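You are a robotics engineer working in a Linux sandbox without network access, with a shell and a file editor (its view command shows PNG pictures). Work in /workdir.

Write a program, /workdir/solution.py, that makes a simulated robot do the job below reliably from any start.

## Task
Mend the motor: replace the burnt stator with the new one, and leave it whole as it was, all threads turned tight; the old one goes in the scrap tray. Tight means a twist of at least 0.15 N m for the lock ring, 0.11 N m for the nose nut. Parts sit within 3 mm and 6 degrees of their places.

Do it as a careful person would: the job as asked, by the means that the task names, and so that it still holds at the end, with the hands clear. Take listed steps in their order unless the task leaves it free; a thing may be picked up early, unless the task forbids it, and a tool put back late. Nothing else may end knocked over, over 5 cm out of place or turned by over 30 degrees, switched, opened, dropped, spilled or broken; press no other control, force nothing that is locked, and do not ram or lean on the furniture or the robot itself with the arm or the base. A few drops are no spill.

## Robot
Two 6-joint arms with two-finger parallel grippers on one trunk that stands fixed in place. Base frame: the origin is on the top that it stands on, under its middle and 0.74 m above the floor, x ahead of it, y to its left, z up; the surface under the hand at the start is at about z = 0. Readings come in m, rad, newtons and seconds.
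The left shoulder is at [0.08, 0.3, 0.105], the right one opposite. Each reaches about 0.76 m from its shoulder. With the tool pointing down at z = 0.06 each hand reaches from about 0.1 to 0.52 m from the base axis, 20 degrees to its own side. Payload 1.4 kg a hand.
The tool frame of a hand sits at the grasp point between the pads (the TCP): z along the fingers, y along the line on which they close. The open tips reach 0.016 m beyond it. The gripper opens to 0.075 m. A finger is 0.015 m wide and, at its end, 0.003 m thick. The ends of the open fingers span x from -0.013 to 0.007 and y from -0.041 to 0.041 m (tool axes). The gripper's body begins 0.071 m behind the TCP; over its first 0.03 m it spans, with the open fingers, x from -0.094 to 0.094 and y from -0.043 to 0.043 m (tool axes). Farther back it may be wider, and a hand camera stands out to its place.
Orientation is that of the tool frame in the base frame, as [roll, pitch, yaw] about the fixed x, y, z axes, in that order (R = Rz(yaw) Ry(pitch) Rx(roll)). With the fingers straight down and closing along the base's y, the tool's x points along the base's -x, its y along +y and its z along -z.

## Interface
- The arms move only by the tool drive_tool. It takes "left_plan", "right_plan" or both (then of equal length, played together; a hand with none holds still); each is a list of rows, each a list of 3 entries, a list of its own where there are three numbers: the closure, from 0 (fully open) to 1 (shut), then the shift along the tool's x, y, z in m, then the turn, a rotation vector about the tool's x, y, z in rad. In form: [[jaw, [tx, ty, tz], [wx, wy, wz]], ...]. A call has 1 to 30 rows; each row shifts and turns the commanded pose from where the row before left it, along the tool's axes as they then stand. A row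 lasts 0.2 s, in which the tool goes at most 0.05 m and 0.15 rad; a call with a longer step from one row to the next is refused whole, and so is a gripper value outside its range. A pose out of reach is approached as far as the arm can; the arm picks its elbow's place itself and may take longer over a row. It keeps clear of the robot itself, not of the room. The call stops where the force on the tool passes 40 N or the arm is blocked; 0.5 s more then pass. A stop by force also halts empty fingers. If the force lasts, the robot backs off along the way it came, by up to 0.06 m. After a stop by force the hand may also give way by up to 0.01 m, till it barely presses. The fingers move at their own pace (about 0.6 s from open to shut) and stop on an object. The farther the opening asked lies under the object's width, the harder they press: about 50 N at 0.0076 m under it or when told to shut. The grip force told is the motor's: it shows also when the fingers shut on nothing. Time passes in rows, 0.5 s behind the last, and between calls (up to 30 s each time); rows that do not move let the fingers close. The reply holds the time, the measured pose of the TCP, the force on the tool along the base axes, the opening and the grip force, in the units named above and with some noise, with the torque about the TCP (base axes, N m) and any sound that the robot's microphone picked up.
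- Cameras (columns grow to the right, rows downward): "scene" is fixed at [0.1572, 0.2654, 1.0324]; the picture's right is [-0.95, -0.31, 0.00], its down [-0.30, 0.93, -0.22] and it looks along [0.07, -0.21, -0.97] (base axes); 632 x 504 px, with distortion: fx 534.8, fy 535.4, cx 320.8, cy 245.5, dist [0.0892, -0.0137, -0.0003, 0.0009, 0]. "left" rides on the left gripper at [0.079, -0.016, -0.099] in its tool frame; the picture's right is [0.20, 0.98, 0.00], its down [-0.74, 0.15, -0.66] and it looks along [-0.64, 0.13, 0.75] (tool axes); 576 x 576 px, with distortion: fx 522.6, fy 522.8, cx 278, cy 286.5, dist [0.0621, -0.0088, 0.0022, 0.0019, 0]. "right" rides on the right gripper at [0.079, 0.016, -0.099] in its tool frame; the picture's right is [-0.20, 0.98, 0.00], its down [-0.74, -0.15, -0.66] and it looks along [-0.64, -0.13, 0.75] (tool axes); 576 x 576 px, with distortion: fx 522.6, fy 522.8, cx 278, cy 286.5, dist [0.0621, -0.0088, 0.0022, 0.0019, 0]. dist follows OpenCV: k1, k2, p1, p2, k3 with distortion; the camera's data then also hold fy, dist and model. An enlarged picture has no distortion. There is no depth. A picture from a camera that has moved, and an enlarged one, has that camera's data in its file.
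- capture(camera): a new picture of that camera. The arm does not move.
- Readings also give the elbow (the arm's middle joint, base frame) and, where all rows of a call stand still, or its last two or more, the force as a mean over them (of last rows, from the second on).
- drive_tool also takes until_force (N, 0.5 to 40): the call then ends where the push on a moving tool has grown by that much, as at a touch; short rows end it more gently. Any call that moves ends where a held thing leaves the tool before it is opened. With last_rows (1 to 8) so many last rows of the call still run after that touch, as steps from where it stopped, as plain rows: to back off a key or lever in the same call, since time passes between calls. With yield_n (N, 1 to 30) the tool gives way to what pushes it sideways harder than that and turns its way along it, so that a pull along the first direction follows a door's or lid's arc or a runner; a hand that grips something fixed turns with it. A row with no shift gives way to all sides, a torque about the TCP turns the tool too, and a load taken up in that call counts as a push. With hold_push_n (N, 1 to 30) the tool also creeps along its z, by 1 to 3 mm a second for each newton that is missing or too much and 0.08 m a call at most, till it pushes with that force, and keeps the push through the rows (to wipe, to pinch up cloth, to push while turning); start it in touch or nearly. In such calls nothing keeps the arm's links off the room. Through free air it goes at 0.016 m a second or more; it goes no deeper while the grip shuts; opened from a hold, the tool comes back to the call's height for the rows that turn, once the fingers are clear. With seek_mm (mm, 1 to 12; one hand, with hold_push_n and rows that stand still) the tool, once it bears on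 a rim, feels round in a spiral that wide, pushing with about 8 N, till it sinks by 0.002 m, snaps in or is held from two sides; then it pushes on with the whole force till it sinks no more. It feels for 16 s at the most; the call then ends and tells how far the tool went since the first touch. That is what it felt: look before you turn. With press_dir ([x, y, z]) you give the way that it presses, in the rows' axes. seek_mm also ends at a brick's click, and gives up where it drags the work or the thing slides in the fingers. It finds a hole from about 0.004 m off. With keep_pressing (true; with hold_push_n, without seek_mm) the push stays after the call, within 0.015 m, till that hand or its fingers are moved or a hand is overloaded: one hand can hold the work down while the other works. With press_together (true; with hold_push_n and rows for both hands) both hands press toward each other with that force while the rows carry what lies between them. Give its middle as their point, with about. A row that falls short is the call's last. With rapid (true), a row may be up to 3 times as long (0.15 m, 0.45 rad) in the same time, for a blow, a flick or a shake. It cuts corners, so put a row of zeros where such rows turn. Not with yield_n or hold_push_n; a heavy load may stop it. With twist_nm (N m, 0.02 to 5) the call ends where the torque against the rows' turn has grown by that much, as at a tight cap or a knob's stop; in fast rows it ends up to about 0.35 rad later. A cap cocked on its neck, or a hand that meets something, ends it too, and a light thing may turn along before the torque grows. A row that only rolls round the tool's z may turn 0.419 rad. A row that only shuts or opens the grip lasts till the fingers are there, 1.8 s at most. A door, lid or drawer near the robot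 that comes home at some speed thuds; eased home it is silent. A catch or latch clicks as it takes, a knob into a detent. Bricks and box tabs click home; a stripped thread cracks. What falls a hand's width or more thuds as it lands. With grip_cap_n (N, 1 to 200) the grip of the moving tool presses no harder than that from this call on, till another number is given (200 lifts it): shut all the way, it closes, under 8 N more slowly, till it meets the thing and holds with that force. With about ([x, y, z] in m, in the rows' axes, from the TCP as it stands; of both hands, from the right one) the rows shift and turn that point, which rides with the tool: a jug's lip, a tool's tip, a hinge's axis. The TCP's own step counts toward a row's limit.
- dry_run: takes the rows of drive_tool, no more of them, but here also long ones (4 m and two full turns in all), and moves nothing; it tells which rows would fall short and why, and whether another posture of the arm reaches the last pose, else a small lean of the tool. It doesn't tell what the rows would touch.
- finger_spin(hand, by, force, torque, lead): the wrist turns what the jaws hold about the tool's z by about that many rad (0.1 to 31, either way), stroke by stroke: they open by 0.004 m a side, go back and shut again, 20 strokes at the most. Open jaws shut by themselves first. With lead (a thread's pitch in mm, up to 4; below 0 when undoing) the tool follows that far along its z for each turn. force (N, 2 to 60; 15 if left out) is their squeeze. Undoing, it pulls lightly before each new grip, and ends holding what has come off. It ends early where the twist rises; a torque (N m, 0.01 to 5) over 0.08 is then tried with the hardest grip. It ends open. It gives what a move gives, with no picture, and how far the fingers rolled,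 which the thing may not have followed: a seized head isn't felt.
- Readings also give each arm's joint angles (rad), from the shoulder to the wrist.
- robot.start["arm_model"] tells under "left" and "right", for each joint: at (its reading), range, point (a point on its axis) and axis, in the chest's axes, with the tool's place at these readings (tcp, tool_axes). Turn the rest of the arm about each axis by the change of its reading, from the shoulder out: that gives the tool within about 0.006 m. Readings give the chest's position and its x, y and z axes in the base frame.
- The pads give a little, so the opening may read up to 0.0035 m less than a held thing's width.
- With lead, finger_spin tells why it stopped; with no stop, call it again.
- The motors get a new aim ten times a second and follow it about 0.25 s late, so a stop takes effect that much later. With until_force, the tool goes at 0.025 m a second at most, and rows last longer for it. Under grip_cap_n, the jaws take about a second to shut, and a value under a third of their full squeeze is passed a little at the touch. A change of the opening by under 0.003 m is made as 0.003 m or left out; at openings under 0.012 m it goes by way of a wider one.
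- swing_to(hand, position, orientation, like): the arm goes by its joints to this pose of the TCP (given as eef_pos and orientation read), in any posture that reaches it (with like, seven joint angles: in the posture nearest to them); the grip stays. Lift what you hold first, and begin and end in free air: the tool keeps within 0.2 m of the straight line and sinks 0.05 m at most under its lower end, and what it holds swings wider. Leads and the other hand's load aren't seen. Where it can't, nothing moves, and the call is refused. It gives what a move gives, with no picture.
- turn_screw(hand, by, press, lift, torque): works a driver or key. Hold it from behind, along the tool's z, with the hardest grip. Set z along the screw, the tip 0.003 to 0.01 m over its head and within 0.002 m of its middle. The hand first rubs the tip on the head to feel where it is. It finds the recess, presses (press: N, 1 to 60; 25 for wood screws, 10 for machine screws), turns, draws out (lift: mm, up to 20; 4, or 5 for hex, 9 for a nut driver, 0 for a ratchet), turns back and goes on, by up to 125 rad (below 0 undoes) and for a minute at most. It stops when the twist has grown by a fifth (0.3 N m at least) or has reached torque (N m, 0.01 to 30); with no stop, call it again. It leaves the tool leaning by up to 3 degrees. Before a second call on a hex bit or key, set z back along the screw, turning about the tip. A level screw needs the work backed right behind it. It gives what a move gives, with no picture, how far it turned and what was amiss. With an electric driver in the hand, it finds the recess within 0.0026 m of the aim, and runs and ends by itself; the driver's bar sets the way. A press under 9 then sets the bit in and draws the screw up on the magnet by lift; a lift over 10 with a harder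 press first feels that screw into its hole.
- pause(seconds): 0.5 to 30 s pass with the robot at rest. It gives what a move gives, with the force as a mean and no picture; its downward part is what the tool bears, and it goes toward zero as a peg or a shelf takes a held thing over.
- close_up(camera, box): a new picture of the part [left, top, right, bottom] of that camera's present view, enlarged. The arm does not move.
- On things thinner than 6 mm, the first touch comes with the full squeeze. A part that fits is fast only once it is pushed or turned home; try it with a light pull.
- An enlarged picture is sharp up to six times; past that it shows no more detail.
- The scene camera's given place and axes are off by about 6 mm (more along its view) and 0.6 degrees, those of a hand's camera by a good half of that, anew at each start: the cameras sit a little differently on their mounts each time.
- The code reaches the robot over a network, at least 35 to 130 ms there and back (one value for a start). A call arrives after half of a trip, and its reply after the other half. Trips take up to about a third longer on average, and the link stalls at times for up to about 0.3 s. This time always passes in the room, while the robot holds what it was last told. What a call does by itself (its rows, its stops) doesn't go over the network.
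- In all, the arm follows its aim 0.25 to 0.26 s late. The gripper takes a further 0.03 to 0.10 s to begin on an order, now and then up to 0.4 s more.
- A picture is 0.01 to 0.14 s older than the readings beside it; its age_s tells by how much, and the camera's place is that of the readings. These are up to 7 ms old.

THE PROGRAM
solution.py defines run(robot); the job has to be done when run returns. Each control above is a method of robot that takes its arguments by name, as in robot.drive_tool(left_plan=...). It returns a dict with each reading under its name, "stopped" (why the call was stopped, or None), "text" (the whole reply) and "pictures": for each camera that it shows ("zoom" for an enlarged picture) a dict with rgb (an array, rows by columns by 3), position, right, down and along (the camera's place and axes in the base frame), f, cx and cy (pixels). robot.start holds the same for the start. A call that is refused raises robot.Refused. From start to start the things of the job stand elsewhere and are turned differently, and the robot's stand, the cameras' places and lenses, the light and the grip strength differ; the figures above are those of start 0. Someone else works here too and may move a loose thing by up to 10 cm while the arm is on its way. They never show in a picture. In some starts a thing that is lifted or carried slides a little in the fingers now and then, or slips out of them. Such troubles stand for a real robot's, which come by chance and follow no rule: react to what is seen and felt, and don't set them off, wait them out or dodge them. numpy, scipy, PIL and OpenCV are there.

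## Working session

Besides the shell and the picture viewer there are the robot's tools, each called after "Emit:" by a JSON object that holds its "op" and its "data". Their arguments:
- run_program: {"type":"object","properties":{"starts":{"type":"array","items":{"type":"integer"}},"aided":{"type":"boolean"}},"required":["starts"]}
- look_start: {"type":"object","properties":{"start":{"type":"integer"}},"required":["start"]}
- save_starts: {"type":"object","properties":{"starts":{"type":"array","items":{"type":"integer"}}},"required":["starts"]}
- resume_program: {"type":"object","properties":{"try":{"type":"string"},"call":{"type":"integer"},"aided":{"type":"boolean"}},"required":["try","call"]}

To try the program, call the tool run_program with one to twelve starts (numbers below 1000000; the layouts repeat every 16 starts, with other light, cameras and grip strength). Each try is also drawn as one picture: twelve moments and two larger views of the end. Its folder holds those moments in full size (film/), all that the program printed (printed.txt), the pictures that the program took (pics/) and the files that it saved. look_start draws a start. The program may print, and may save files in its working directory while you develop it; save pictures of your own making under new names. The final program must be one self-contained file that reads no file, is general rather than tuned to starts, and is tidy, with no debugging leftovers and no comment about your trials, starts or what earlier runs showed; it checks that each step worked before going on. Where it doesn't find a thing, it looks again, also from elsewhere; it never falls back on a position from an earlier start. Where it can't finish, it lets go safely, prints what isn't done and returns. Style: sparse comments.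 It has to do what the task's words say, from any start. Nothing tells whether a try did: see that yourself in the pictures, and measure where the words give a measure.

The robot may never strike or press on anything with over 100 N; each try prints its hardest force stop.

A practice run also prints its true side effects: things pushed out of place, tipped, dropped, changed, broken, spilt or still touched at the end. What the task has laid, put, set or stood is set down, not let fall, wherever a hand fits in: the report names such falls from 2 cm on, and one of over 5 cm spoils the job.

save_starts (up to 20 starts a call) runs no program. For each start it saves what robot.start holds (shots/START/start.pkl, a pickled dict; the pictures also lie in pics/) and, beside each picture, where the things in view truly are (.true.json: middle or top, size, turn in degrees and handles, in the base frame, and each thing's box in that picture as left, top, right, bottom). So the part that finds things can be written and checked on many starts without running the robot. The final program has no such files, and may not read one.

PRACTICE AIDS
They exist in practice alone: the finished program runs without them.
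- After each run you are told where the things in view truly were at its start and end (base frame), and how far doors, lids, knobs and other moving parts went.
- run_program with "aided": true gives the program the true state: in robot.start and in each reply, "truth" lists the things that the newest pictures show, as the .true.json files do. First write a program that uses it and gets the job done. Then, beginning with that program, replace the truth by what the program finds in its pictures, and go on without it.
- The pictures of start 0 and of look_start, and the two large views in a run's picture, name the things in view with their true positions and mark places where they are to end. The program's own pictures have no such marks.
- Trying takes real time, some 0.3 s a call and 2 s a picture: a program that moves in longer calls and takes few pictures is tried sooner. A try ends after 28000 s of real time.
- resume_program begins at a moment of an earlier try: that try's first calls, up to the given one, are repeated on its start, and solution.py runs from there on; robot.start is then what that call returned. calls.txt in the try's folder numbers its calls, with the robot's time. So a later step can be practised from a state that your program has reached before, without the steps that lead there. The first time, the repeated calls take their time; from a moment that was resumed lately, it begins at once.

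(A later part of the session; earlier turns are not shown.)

```bash
cd /workdir && ls && wc -l src/*.py && cat src/10_base.py
```

```text
build.sh
c1.py
c2.py
c3.py
c4.py
c5.py
c6.py
c7.py
f1.py
f2.py
geo.py
kin0.py
lib.py
mk.py
mont.py
p1.py
p2.py
p3.py
pics
runs
shots
solution.py
src
src_v1
start0
tmp
v1.py
vw.py
  310 src/10_base.py
  121 src/20_plate.py
  186 src/25_parts.py
  282 src/30_hand.py
  630 src/40_job.py
  152 src/dev_tail.py
   57 src/exp1.py
   29 src/exp2.py
   28 src/exp3.py
   52 src/exp4.py
   36 src/exp5.py
   24 src/exp6.py
   64 src/exp7.py
    7 src/exp8.py
   89 src/expb.py
 2067 total
"""Mend the motor: strip the shaft, swap the stator, rebuild the stack and tighten both threads."""
import cv2
import numpy as np
from scipy import ndimage
from scipy.optimize import least_squares
from scipy.spatial.transform import Rotation

MM = 1e-3
DEG = np.pi / 180
X, Y, UP = np.eye(3)
DOWN = np.diag([-1.0, 1.0, -1.0])


class Mishap(Exception):
    """A step went wrong and may be tried again."""


class Trouble(Exception):
    """The job cannot go on."""


# ---------------------------------------------------------------- geometry

def norm(v, axis=None):
    return np.linalg.norm(v, axis=axis)


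def first(pair):
    return pair[0]


def turn(w):
    return cv2.Rodrigues(np.array(w, float))[0]


def rotvec(R):
    return Rotation.from_matrix(R).as_rotvec()


def wrap(angle, period=2 * np.pi):
    return (angle + period / 2) % period - period / 2


def frame(p=(0, 0, 0), R=np.eye(3)):
    T = np.eye(4)
    T[:3, :3], T[:3, 3] = R, p
    return T


def inverse(T):
    return frame(-T[:3, :3].T @ T[:3, 3], T[:3, :3].T)


def apply(T, points):
    return np.asarray(points) @ T[:3, :3].T + T[:3, 3]


def nudged(T, d):
    """T shifted by d[:3] and turned about its own origin by d[3:], both along the outer axes."""
    return frame(T[:3, 3] + d[:3], turn(d[3:]) @ T[:3, :3])


def shifted(T, d):
    return frame(T[:3, 3] + d, T[:3, :3])


def gap(A, B):
    """The nudge that takes B to A."""
    return np.r_[A[:3, 3] - B[:3, 3], rotvec(A[:3, :3] @ B[:3, :3].T)]


def flat(xy, yaw=0.0, z=0.0):
    return frame([xy[0], xy[1], z], turn(UP * yaw))


def hand_down(xy, z, yaw, lean=0.0):
    """Tool pose with the fingers down; the camera looks out along yaw, and lean tips the fingers that way."""
    return frame([xy[0], xy[1], z], turn(UP * yaw) @ turn(Y * -lean) @ DOWN)


def hand_yaw(T):
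    return np.arctan2(T[1, 1], T[0, 1]) - np.pi / 2


def heading(yaw):
    return np.array([np.cos(yaw), np.sin(yaw)])


def bearing(v):
    return np.arctan2(v[1], v[0])


def beyond(points, half, radius=0.0):
    """Distance of points outside a rounded rectangle about the origin, below zero inside it."""
    d = abs(points[..., :2]) - half
    return norm(np.maximum(d, 0), -1) + np.minimum(d.max(-1), 0) - radius


def jacobian(f, x, step=1e-5):
    y = f(x)
    return np.array([(f(x + step * e) - y) / step for e in np.eye(len(x))]).T


class Chain:
    """Kinematics of the left arm."""
    JOINTS = [0, 1, 3, 4, 5, 6]

    def __init__(self, start):
        model = start['arm_model']['left']
        chest = np.array(start['chest position'])
        self.at, self.range, points, axes = (np.array(model[k])[self.JOINTS] for k in ('at', 'range', 'point', 'axis'))
        self.points = points + chest
        self.axes = axes / norm(axes, 1)[:, None]
        self.tool = frame(model['tcp'] + chest, turn(rotvec(np.array(model['tool_axes']).T)))
        self.base = self.points[0, :2]

    def forward(self, q):
        """Tool pose, and a point on and the direction of each joint's axis."""
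        R, t, points, axes = np.eye(3), np.zeros(3), [], []
        for point, axis, angle in zip(self.points, self.axes, q - self.at):
            points.append(R @ point + t)
            axes.append(R @ axis)
            R = R @ turn(axis * angle)
            t = points[-1] - R @ point
        return frame(t, R) @ self.tool, np.array(points), np.array(axes)

    def solve(self, T):
        q = self.at.copy()
        az = bearing(T[:2, 3] - self.base)
        q[0] = az * self.axes[0, 2]
        q[5] = wrap(hand_yaw(T) - az) * self.axes[5, 2]
        for _ in range(30):
            now, points, axes = self.forward(q)
            error = gap(T, now)
            if abs(error).max() < 1e-4:
                return q
            J = np.vstack([np.cross(axes, now[:3, 3] - points).T, axes.T])
            step = np.linalg.solve(J.T @ J + 1e-5 * np.eye(6), J.T @ error)
            q += step * min(1, 0.4 / abs(step).max())
        return None

    def margin(self, T):
        """How far the tightest joint is from its end at this pose; below zero it is out of reach."""
        q = self.solve(T)
        return -1.0 if q is None else min((q - self.range[:, 0]).min(), (self.range[:, 1] - q).min())


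# ---------------------------------------------------------------- pictures

class View:
    """A picture with its camera, its colours balanced on the green mat."""
    MAT = np.array([102, 136, 116], np.float32)

    def __init__(self, picture, gain=None):
        rgb = picture['rgb'].astype(np.float32)
        mat = rgb[::4, ::4][is_mat(rgb[::4, ::4])]
        if len(mat) > (50 if gain is None else 2500):
            gain = self.MAT / np.percentile(mat, 60, axis=0).astype(np.float32)
        self.gain = np.ones(3, np.float32) if gain is None else gain
        self.rgb = rgb * self.gain
        self.size = np.array(self.rgb.shape[1::-1])
        self.f = np.array([picture['f'], picture.get('fy', picture['f'])])
        self.c = np.array([picture['cx'], picture['cy']])
        self.k = np.array(picture.get('dist', np.zeros(5)), float)
        axes = np.array([picture['right'], picture['down'], picture['along']], float).T
        self.pose = self.given = frame(picture['position'], turn(rotvec(axes)))
        self.hidden = np.zeros(self.rgb.shape[:2], bool)

    def project(self, points, pose=None):
        pose = self.pose if pose is None else pose
        local = (points - pose[:3, 3]) @ pose[:3, :3]
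        depth = np.maximum(local[..., 2], 1e-3)
        x, y = local[..., 0] / depth, local[..., 1] / depth
        r, k = np.minimum(x * x + y * y, 2.0), self.k
        g = 1 + r * (k[0] + r * (k[1] + r * k[4]))
        return np.stack([x * g + 2 * k[2] * x * y + k[3] * (r + 2 * x * x),
                         y * g + 2 * k[3] * x * y + k[2] * (r + 2 * y * y)], -1) * self.f + self.c

    def rays(self, pixels):
        K = np.array([[self.f[0], 0, self.c[0]], [0, self.f[1], self.c[1]], [0, 0, 1]])
        pixels = np.array(pixels, float)
        xy = cv2.undistortPoints(pixels.reshape(-1, 1, 2), K, self.k).reshape(pixels.shape)
        return np.concatenate([xy, np.ones_like(xy[..., :1])], -1) @ self.pose[:3, :3].T

    def on_level(self, pixels, z):
        rays, eye = self.rays(pixels), self.pose[:3, 3]
        return eye + rays * ((z - eye[2]) / np.minimum(rays[..., 2:], -1e-3))

    def inside(self, pixels, border=0):
        return ((pixels >= border) & (pixels <= self.size - 1 - border)).all(-1)

    def sample(self, pixels, image=None):
        """Interpolated values at the pixels, NaN outside the picture."""
        image = self.rgb if image is None else image
        at = [pixels[..., 1], pixels[..., 0]]
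        if image.ndim == 2:
            return ndimage.map_coordinates(image.astype(np.float32), at, order=1, cval=np.nan)
        return np.stack([ndimage.map_coordinates(image[..., i], at, order=1, cval=np.nan) for i in range(3)], -1)


def tints(rgb):
    """Red against green, green against blue, and brightness."""
    r, g, b = (rgb[..., i] + 4 for i in range(3))
    return (r - g) / (r + g), (g - b) / (g + b), (r + g + b) / 3


def is_mat(rgb):
    rg, gb, _ = tints(rgb)
    return (rg < -0.07) & (gb > 0.025)


def is_navy(rgb):
    rg, gb, _ = tints(rgb)
    return (gb < -0.055) & (gb > -0.2) & (rg < -0.04)


def is_copper(rgb):
    rg, gb, level = tints(rgb)
    return (rg > 0.14) & (gb > 0.15) & (level > 45)


def is_brass(rgb):
    rg, gb, _ = tints(rgb)
    return (rg > -0.03) & (rg < 0.2) & (gb > 0.28)


def is_red(rgb):
    rg, gb, _ = tints(rgb)
    return (rg > 0.3) & (gb < 0.15)


def is_blue(rgb):
    return tints(rgb)[1] < -0.2


def is_grey(rgb):
    rg, gb, level = tints(rgb)
    return (abs(rg) < 0.05) & (abs(gb) < 0.055) & (level > 85)


def is_dark(rgb):
    rg, gb, level = tints(rgb)
    return (rg < 0.12) & (gb > -0.08) & (level < 70)


def paper_or_mat(rgb):
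    rg, gb, level = tints(rgb)
    return 1.0 * ((abs(rg) < 0.04) & (gb > 0) & (level > 130)) - is_mat(rgb)


def normals_in_picture(view, points, tangents, outward, pose=None):
    at = view.project(points, pose)
    along = view.project(points + tangents * 1e-4, pose) - at
    across = along[:, ::-1] * [1, -1] / np.maximum(norm(along, 1), 1e-9)[:, None]
    side = ((view.project(points + outward * 1e-4, pose) - at) * across).sum(1)
    return at, across * np.where(side < 0, -1, 1)[:, None]



# ---------------------------------------------------------------- things as patches of colour on the table

CELL = 2 * MM


def cells(reach):
    steps = np.arange(-round(reach / CELL), round(reach / CELL) + 1) * CELL
    return np.stack(np.meshgrid(steps, steps, 0, indexing='ij'), -1)[:, :, 0]


def laid_flat(views, colour, points):
    """For a grid of points: the share of the views that show the colour there, and whether any shows the place."""
    hits, seen = np.zeros((2, *points.shape[:2]), np.float32)
    for view in views:
        pixels = np.clip(view.project(points), -9, 9999).astype(np.float32)
        hits += cv2.remap(np.float32(colour(view.rgb) * ~view.hidden), pixels, None, cv2.INTER_LINEAR)
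        seen += cv2.remap(np.float32(~view.hidden), pixels, None, cv2.INTER_LINEAR)
    return hits / np.maximum(seen, 1), np.minimum(seen, 1)


class Patch:
    """A rounded rectangle of one colour at some height, with other colours round it."""

    def __init__(self, colour, level, half, radius=0.0, blur=0.0, least=0.3, open_back=False):
        self.colour, self.level, self.least = colour, level, least
        self.half, self.radius, self.blur, self.open_back = np.array(half, float), radius, blur, open_back
        self.span = norm(self.half) + radius + blur + 12 * MM

    def find(self, views, centre, reach, yaws=(0.0,), floor=0.0, count=1):
        """Up to count poses within reach of centre, the best match first."""
        grid = cells(reach + self.span) + np.r_[centre, floor + self.level]
        hits, seen = laid_flat(views, self.colour, grid)
        scores = []
        for yaw in yaws:
            local = cells(self.span) @ turn(UP * yaw)
            out = beyond(local, self.half, self.radius)
            around = (out > self.blur) & (out < self.blur + 12 * MM) & ~(self.open_back & (local[..., 1] > self.half[1]))
            inner, outer = ([cv2.filter2D(image, -1, np.float32(zone / zone.sum())) for image in (hits, seen)]
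                            for zone in (out < 0, around))
            scores.append(inner[0] / np.maximum(inner[1], 0.6) - outer[0] / np.maximum(outer[1], 0.3))
        best = np.max(scores, 0) * (norm(grid[..., :2] - centre, 2) <= reach)
        found = []
        while len(found) < count and best.max() > self.least:
            at = np.unravel_index(best.argmax(), best.shape)
            found.append(flat(grid[at], yaws[np.argmax([score[at] for score in scores])], floor))
            best[norm(grid - grid[at], 2) < self.span] = 0
        return found


HALF_TURN = np.arange(0, 180, 4) * DEG
LEAFLET = Patch(paper_or_mat, 0.0, (0.21, 0.012), least=0.9, open_back=True)
```

```bash
cd /workdir && cat src/20_plate.py src/25_parts.py
```

```text
# ---------------------------------------------------------------- the motor's plate

PLATE = np.array([75, 50, 7]) * MM
PLATE_PATCH = Patch(is_navy, 4 * MM, PLATE[:2], least=0.35)
BEVEL = 1.5 * MM
SCREWS = np.array([[x, y, 8.1] for x in (-64, 64) for y in (-39, 39)]) * MM


def plate_outline(eye):
    """Points of the plate's silhouette as seen from eye, with their tangents and outward directions."""
    rows = []
    for axis, count in ((0, 33), (1, 49)):
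        tangent = np.eye(3)[1 - axis]
        for out in np.eye(3)[axis] * [[1], [-1]]:
            half = PLATE[axis] - BEVEL
            edge = out * half + UP * (BEVEL if eye @ out > half else PLATE[2] - BEVEL)
            normal = np.cross(tangent, edge - eye)
            normal *= np.sign(normal @ out) / norm(normal)
            for s in np.linspace(-1, 1, count) * (PLATE[1 - axis] - 6 * MM):
                rows.append((edge + normal * BEVEL + tangent * s, tangent, normal))
    return np.array(rows).transpose(1, 0, 2)


def plate_edges(view, camera, reach):
    """Navy-to-mat crossings within reach pixels of the expected outline: model points, pixels, normals."""
    eye = camera[:3, 3]
    points, tangents, outward = plate_outline(eye)
    sight = points + (eye - points) * np.linspace(0, 0.12 / eye[2], 13)[:, None, None]
    free = norm(sight[..., :2], 2).min(0) > 22 * MM
    points, tangents, outward = points[free], tangents[free], outward[free]
    at, across = normals_in_picture(view, points, tangents, outward, camera)
    steps = np.arange(-reach - 5, reach + 5.01, 0.5)
    rgb = view.sample(at[:, None] + across[:, None] * steps[:, None])
    navy, mat, level = is_navy(rgb), is_mat(rgb), rgb[..., 1] - rgb[..., 2]
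    hits = []
    for i in range(len(points)):
        rising = np.flatnonzero((level[i, 9:-11] < 0) & (level[i, 10:-10] >= 0)) + 9
        rising = [j for j in rising if navy[i, j - 9:j - 4].mean() > 0.7 and mat[i, j + 6:j + 11].mean() > 0.7]
        if rising:
            j = min(rising, key=lambda j: abs(steps[j]))
            low, high = level[i, j - 8:j - 4].mean(), level[i, j + 5:j + 9].mean()
            s = steps[j + 5] - 0.25 - 0.5 * np.sum((level[i, j - 4:j + 5] - low) / (high - low))
            if np.isfinite(s):
                hits.append(np.r_[points[i], at[i] + across[i] * s, across[i]])
    return np.array(hits).reshape(-1, 7)


def plate_screws(view, camera, reach):
    """Bright screw heads on navy near their expected places: model points and pixels."""
    hits = []
    for screw, at in zip(SCREWS, view.project(SCREWS, camera)):
        radius = 4 * MM * view.f[0] / norm(screw - camera[:3, 3])
        half = int(radius + reach + 4)
        if not view.inside(at, half + 1):
            continue
        x, y = at.astype(int) - half
        patch = view.rgb[y:y + 2 * half, x:x + 2 * half]
        red = patch[..., 0] - np.percentile(patch[..., 0], 30)
        labels, count = ndimage.label(ndimage.binary_fill_holes(red > 0.4 * red.max()))
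        for blob in (labels == i + 1 for i in range(count)):
            around = ndimage.binary_dilation(blob, iterations=4) & ~ndimage.binary_dilation(blob, iterations=2)
            whole = blob[1:-1, 1:-1].sum() == blob.sum()
            if whole and 0.4 < blob.sum() / (np.pi * radius ** 2) < 1.3 and is_navy(patch[around]).mean() > 0.95:
                weight = np.clip(red / (0.6 * red[blob].mean()), 0, 1) * ndimage.binary_dilation(blob)
                weight[ndimage.binary_erosion(blob)] = 1
                hits.append(np.r_[screw, np.array(ndimage.center_of_mass(weight))[::-1] + [x, y]])
                break
    return np.array(hits).reshape(-1, 5)


def fit_plate(view, camera, covariance, start, reaches):
    """Refine the camera's pose over the plate. Gives the nudge and its covariance, or None."""
    whiten = np.linalg.inv(np.linalg.cholesky(covariance))
    d = start
    for reach in reaches:
        edges, screws = (find(view, nudged(camera, d), reach) for find in (plate_edges, plate_screws))
        if len(edges) < 12:
            return None

        def misses(d):
            pose = nudged(camera, d)
            return np.r_[((view.project(edges[:, :3], pose) - edges[:, 3:5]) * edges[:, 5:]).sum(1),
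                         2 * (view.project(screws[:, :3], pose) - screws[:, 3:]).ravel()]

        for scale in (reach / 2, reach / 4, reach / 8, reach / 8):
            miss, J = misses(d), jacobian(misses, d)
            weight = 1 / (1 + (miss / scale) ** 2) / 0.6 ** 2
            information = (J.T * weight) @ J + whiten.T @ whiten
            d = d - np.linalg.solve(information, (J.T * weight) @ miss + whiten.T @ whiten @ d)
    if np.mean(abs(misses(d)) < 0.7) < 0.75:
        return None
    return d, np.linalg.inv(information)


# ---------------------------------------------------------------- the fingers in the hand's camera

def tip_marks(width):
    return np.array([[5 * MM, -width / 2 - 1.8 * MM, 15.5 * MM], [5 * MM, width / 2 + 1.55 * MM, 15.5 * MM]])


def find_tip(view, near):
    """Middle of the last 150 square pixels of a finger against bare mat, or None."""
    x, y = near.astype(int) - [35, 40]
    patch = view.rgb[y:y + 80, x:x + 70]
    green = patch[..., 1] - patch[..., 0]
    mat, finger = np.median(green[:8]), np.percentile(green[-10:], 10)
    if mat - finger < 10:
        return None
    cover = np.clip((mat - green) / (mat - finger), 0, 1)
    labels, count = ndimage.label(cover > 0.5)
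    shape = labels == np.bincount(labels[-1], minlength=count + 1)[1:].argmax() + 1
    rest = ~ndimage.binary_dilation(shape, iterations=3)
    if shape[0].any() or not 600 < shape.sum() < 2600 or is_mat(patch[rest]).mean() < 0.98:
        return None
    cover *= ndimage.binary_dilation(shape, iterations=2)
    cover[ndimage.binary_erosion(shape, iterations=2)] = 1
    rows = cover.sum(1)
    share = np.clip((150 - np.cumsum(rows) + rows) / np.maximum(rows, 1e-6), 0, 1)
    return np.array(ndimage.center_of_mass(cover * share[:, None]))[::-1] + [x, y]



# ---------------------------------------------------------------- the loose parts

class Kind:
    """A part that is round about its z axis. Its section is given in mm, from the foot of the bore outward."""
    turns = 0
    two_way = False

    def __init__(self, name, colour, section, circles, seat, mouth=88, tips=1.2):
        self.name, self.colour = name, colour
        self.section, self.circles = np.array(section, float) * MM, np.array(circles, float) * MM
        self.radius, self.height = self.section.max(0)
        # Heights of its foot when it is home and when its bore meets the shaft, and of the fingertips over its foot.
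        self.seat, self.mouth, self.tips = seat * MM, mouth * MM, tips * MM
        self.patch = Patch(colour, 0.6 * self.height, (0, 0), self.radius, 0.4 * self.height, 0.15)
        self.solid = np.zeros((400, 400), np.uint8)
        cv2.fillPoly(self.solid, [np.round(self.section * 1e4).astype(np.int32) + 1], 1)
        self.solid = cv2.erode(self.solid, np.ones((3, 3), np.uint8))

    def contour(self, eye):
        """Points and tangents of the edges that show from eye, all in the part's frame."""
        points, tangents = [], []
        for r, z in self.circles:
            angles = np.linspace(0, 2 * np.pi, int(np.clip(r / MM * 4, 24, 60)), endpoint=False)
            out = np.c_[heading(angles).T, 0 * angles]
            points.append(out * r + UP * z)
            tangents.append(np.cross(UP, out))
        for a, b in zip(self.section, self.section[1:]):
            (dr, dz), count = b - a, int(norm(b - a) / (1.5 * MM))
            cosine = (dz * a[0] + dr * (eye[2] - a[1])) / (dz * norm(eye[:2]) + 1e-12)
            if dz > 0 and count and abs(cosine) < 1:
                r, z = (a + (b - a) * ((np.arange(count) + 0.5) / count)[:, None]).T
                for side in (-1, 1):
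                    out = np.r_[heading(bearing(eye) + side * np.arccos(cosine)), 0]
                    points.append(out * r[:, None] + UP * z[:, None])
                    tangents.append(np.tile((out * dr + UP * dz) / norm(b - a), (count, 1)))
        points, tangents = np.vstack(points), np.vstack(tangents)
        sight = (eye - points) / norm(eye - points, 1)[:, None]
        way = points + sight * np.geomspace(0.5 * MM, 0.06, 40)[:, None, None]
        r, z = (np.clip(v * 1e4 + 1.5, 0, 399).astype(int) for v in (norm(way[..., :2], 2), way[..., 2]))
        shows = ~self.solid[z, r].any(0)
        return points[shows], tangents[shows]


def collar(name, colour, bore, radius, height, **fit):
    section = [(bore, 0.6), (bore + 0.6, 0), (radius, 0), (radius, height), (bore + 0.6, height), (bore, height - 0.6)]
    kind = Kind(name, colour, section, section, **fit)
    kind.two_way = True
    return kind


def stator(name, colour):
    section = [(7.2, 0.6), (7.8, 0), (11, 0), (20.8, 1.8), (20.8, 12), (11, 13.4), (11, 14), (7.8, 14), (7.2, 13.4)]
    kind = Kind(name, colour, section, section, seat=22, mouth=46, tips=1.5)
    kind.two_way = True
    return kind


DOME = [(11.5, 13.5), (11, 16.5), (9.8, 19), (8, 21.4), (5.8, 23.3), (3, 24.6), (0, 25)]
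CAN = [(4.2, 31.5), (23, 31.5), (23, 0), (27, 0), (27, 32), (27, 35.8), (4.8, 36.3), (4.2, 35.7)]
NUT = Kind('nose nut', is_grey, [(0, 12), (4, 12), (4, 0), (11.5, 0)] + DOME, [(4, 0), (11.5, 0), DOME[0]], seat=78, tips=2)
WASHER = collar('propeller washer', is_blue, 4.2, 12.5, 7.8, seat=69.6)
PROPELLER = collar('propeller', is_grey, 4.2, 12, 9, seat=60)
BELL = Kind('rotor bell', is_dark, CAN, CAN, seat=23, mouth=56.5, tips=10)
SPACER = collar('brass spacer', is_brass, 4.2, 8, 8.7, seat=45.6)
RING = collar('lock ring', is_red, 7.2, 14, 8.7, seat=36, mouth=46, tips=1.5)
OLD, NEW = stator('burnt stator', is_dark), stator('new stator', is_copper)
PROPELLER.patch = Patch(is_grey, 5 * MM, (0.11, 0), 9 * MM, 5 * MM)
NUT.turns, NUT.twist = 6, 0.11
RING.turns, RING.twist = 3, 0.15
PITCH = 1.25 * MM
SHAFT_TIP = 88 * MM
TRAY = Patch(is_red, 18 * MM, (0.056, 0.036), 8 * MM, 4 * MM, 0.5)

FINGER = np.array([[(6.5, 3.5, 16.5), (7, 5, 0), (8, 30, -62)], [(-4.5, 3.5, 16.5), (-18, 5, 0), (-75, 30, -62)]]) * MM


def hand_mask(view, seat, width):
    """The pixels of a hand camera's picture that the gripper covers."""
    mask = np.zeros(view.size[::-1], np.uint8)
    pieces = [np.array([(x, y, z) for x in (-0.07, 0.012) for y in (-0.05, 0.05) for z in (-0.062, -0.08)])]
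    for corners in (FINGER[:, :2].reshape(-1, 3), FINGER[:, 1:].reshape(-1, 3)):
        piece = np.vstack([corners, corners * [1, 0, 1] - Y * 0.3 * MM]) + Y * width / 2
        pieces += [piece, piece * [1, -1, 1]]
    for piece in pieces:
        cv2.fillConvexPoly(mask, cv2.convexHull(view.project(piece, seat).astype(np.int32)), 1)
    return mask > 0


def hand_points(width):
    """Points on the outside of the gripper, in the tool frame."""
    finger = np.vstack([np.linspace(a, b, 8) for edge in FINGER for a, b in zip(edge, edge[1:])]) + Y * width / 2
    body = np.mgrid[-94:94:13j, -45:45:7j, -71:-70].reshape(3, -1).T
    rail = np.mgrid[-94:115:14j, -80:80:11j, -101:-162:-60].reshape(3, -1).T
    return np.vstack([finger, finger * [1, -1, 1], body * MM, rail * MM])


def lattice(u, v, reach, step=MM):
    """Shifts in the plane of u and v."""
    grid = np.mgrid[-reach:reach + step / 2:step, -reach:reach + step / 2:step].reshape(2, -1).T
    return grid[norm(grid, 1) <= reach * 1.1] @ np.array([u, v])


class Edges:
    """Colour edges of a view, for matching the parts' contours."""
    BINS, FAINT = 12, 0.035

    def __init__(self, view):
        self.view = view
        self.tone = cv2.GaussianBlur(np.log(view.rgb + 25), (0, 0), 0.7)
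        gx, gy = (cv2.Sobel(self.tone, cv2.CV_32F, *order) / 8 for order in ((1, 0), (0, 1)))
        xx, yy, xy = (gx * gx).sum(2), (gy * gy).sum(2), (gx * gy).sum(2)
        strength = np.clip(np.sqrt(xx + yy) / self.FAINT - 0.3, 0, 1) * ~view.hidden
        angle = np.arctan2(2 * xy, xx - yy) / 2
        maps = (strength * (abs(wrap(angle - i * np.pi / self.BINS, np.pi)) < 0.27) for i in range(self.BINS))
        self.maps = np.array([cv2.blur(cv2.dilate(np.float32(m), np.ones((3, 3))), (3, 3)) for m in maps])

    def contour(self, kind, pose):
        points, tangents = kind.contour(apply(inverse(pose), self.view.pose[:3, 3]))
        world, tangents = apply(pose, points), tangents @ pose[:3, :3].T
        at, across = normals_in_picture(self.view, world, tangents, tangents)
        return points, at, across

    def search(self, kind, pose, shifts):
        """The score and the pose of the best shift."""
        view = self.view
        points, _, across = (v[::2] for v in self.contour(kind, pose))
        pixels = view.project(apply(pose, points) + shifts[:, None])
        x, y = np.clip(np.round(pixels), 0, view.size - 1).astype(int).transpose(2, 0, 1)
        shows = view.inside(pixels) & ~view.hidden[y, x]
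        bins = np.round(bearing(across.T) / np.pi * self.BINS).astype(int) % self.BINS
        scores = (self.maps[bins, y, x] * shows).sum(1) / np.maximum(shows.sum(1), 0.7 * len(points))
        return scores.max(), shifted(pose, shifts[scores.argmax()])

    def refine(self, kind, pose, spread, axes):
        """Fit the contour to the edges; spread bounds shift and turn along the axes. Gives match and pose."""
        view, d = self.view, np.zeros(6)
        scale = view.f[0] / norm(pose[:3, 3] - view.pose[:3, 3]) * MM

        def placed(d):
            return nudged(pose, np.r_[axes @ (d * spread)[:3], axes @ (d * spread)[3:]])

        for reach in np.maximum(np.array([1.2, 0.8, 0.5, 0.3, 0.3]) * scale, 1.2):
            points, at, across = self.contour(kind, placed(d))
            steps = np.arange(-int(2 * reach) - 2, int(2 * reach) + 2.1) / 2
            line = at[:, None] + across[:, None] * steps[:, None]
            shows = view.sample(line[:, [0, len(steps) // 2, -1]], view.hidden).sum(1) == 0
            points, at, across, line = points[shows], at[shows], across[shows], line[shows]
            if len(points) < 20:
                return 0.0, pose
            tone = view.sample(line, self.tone)
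            slope = norm(tone[:, 2:] - tone[:, :-2], 2)
            left, peak, right = slope[:, :-2], slope[:, 1:-1], slope[:, 2:]
            worth = np.minimum(peak / self.FAINT, 3) * (peak >= left) * (peak > right)
            pick = np.arange(len(points)), (worth * np.exp(-(steps[2:-2] / reach) ** 2)).argmax(1)
            bend = np.minimum(left + right - 2 * peak, -1e-9)[pick]
            found = at + across * (steps[2:-2][pick[1]] + np.clip((left - right)[pick] / bend / 4, -0.5, 0.5))[:, None]
            sure = np.clip(worth[pick] - 0.3, 0, 1)

            def misses(d):
                return ((view.project(apply(placed(d), points)) - found) * across).sum(1)

            for _ in range(2):
                miss, J = misses(d), jacobian(misses, d, 1e-3)
                weight = sure / (1 + (miss / (0.4 * reach)) ** 2) / (0.4 * scale) ** 2
                d = d - np.linalg.solve((J.T * weight) @ J + np.eye(6), (J.T * weight) @ miss + d)
        close = abs(misses(d)) < max(0.8, 0.2 * scale)
        return (sure * close).sum() / max(len(points), 0.6 * len(shows)), placed(d)

    def fit(self, kind, poses, shifts, spread, axes=np.eye(3)):
        """The match and the pose of the part, near one of the poses."""
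        rough = sorted((self.search(kind, pose, shifts) for pose in poses), key=first, reverse=True)
        return max((self.refine(kind, pose, np.array(spread), axes) for _, pose in rough[:3]), key=first)

    def lying(self, kind, spot):
        """The match and the pose of a part that rests near spot: upright, aslant or on its side."""
        shifts = lattice(X, Y, 25 * MM if kind is PROPELLER else 10 * MM)
        match, pose = self.fit(kind, [shifted(spot, UP * z) for z in (-3 * MM, 0, 3 * MM)], shifts, [3 * MM] * 3 + [0.01] * 3)
        if match > 0.5 or kind is PROPELLER:
            return match, pose
        rounds = [turn(UP * yaw) for yaw in np.arange(0, 360, 20) * DEG]
        others = [frame(spot[:3, 3] + UP * z, R @ turn(Y * tilt)) @ frame(UP * -kind.height / 2)
                  for tilt, z in ((0.3, kind.height / 2 + 0.3 * kind.radius), (np.pi / 2, kind.radius)) for R in rounds]
        other = self.fit(kind, others, shifts, [3 * MM] * 3 + [0.08, 0.08, 0.15])
        return other if other[0] > 1.2 * match else (match, pose)
```

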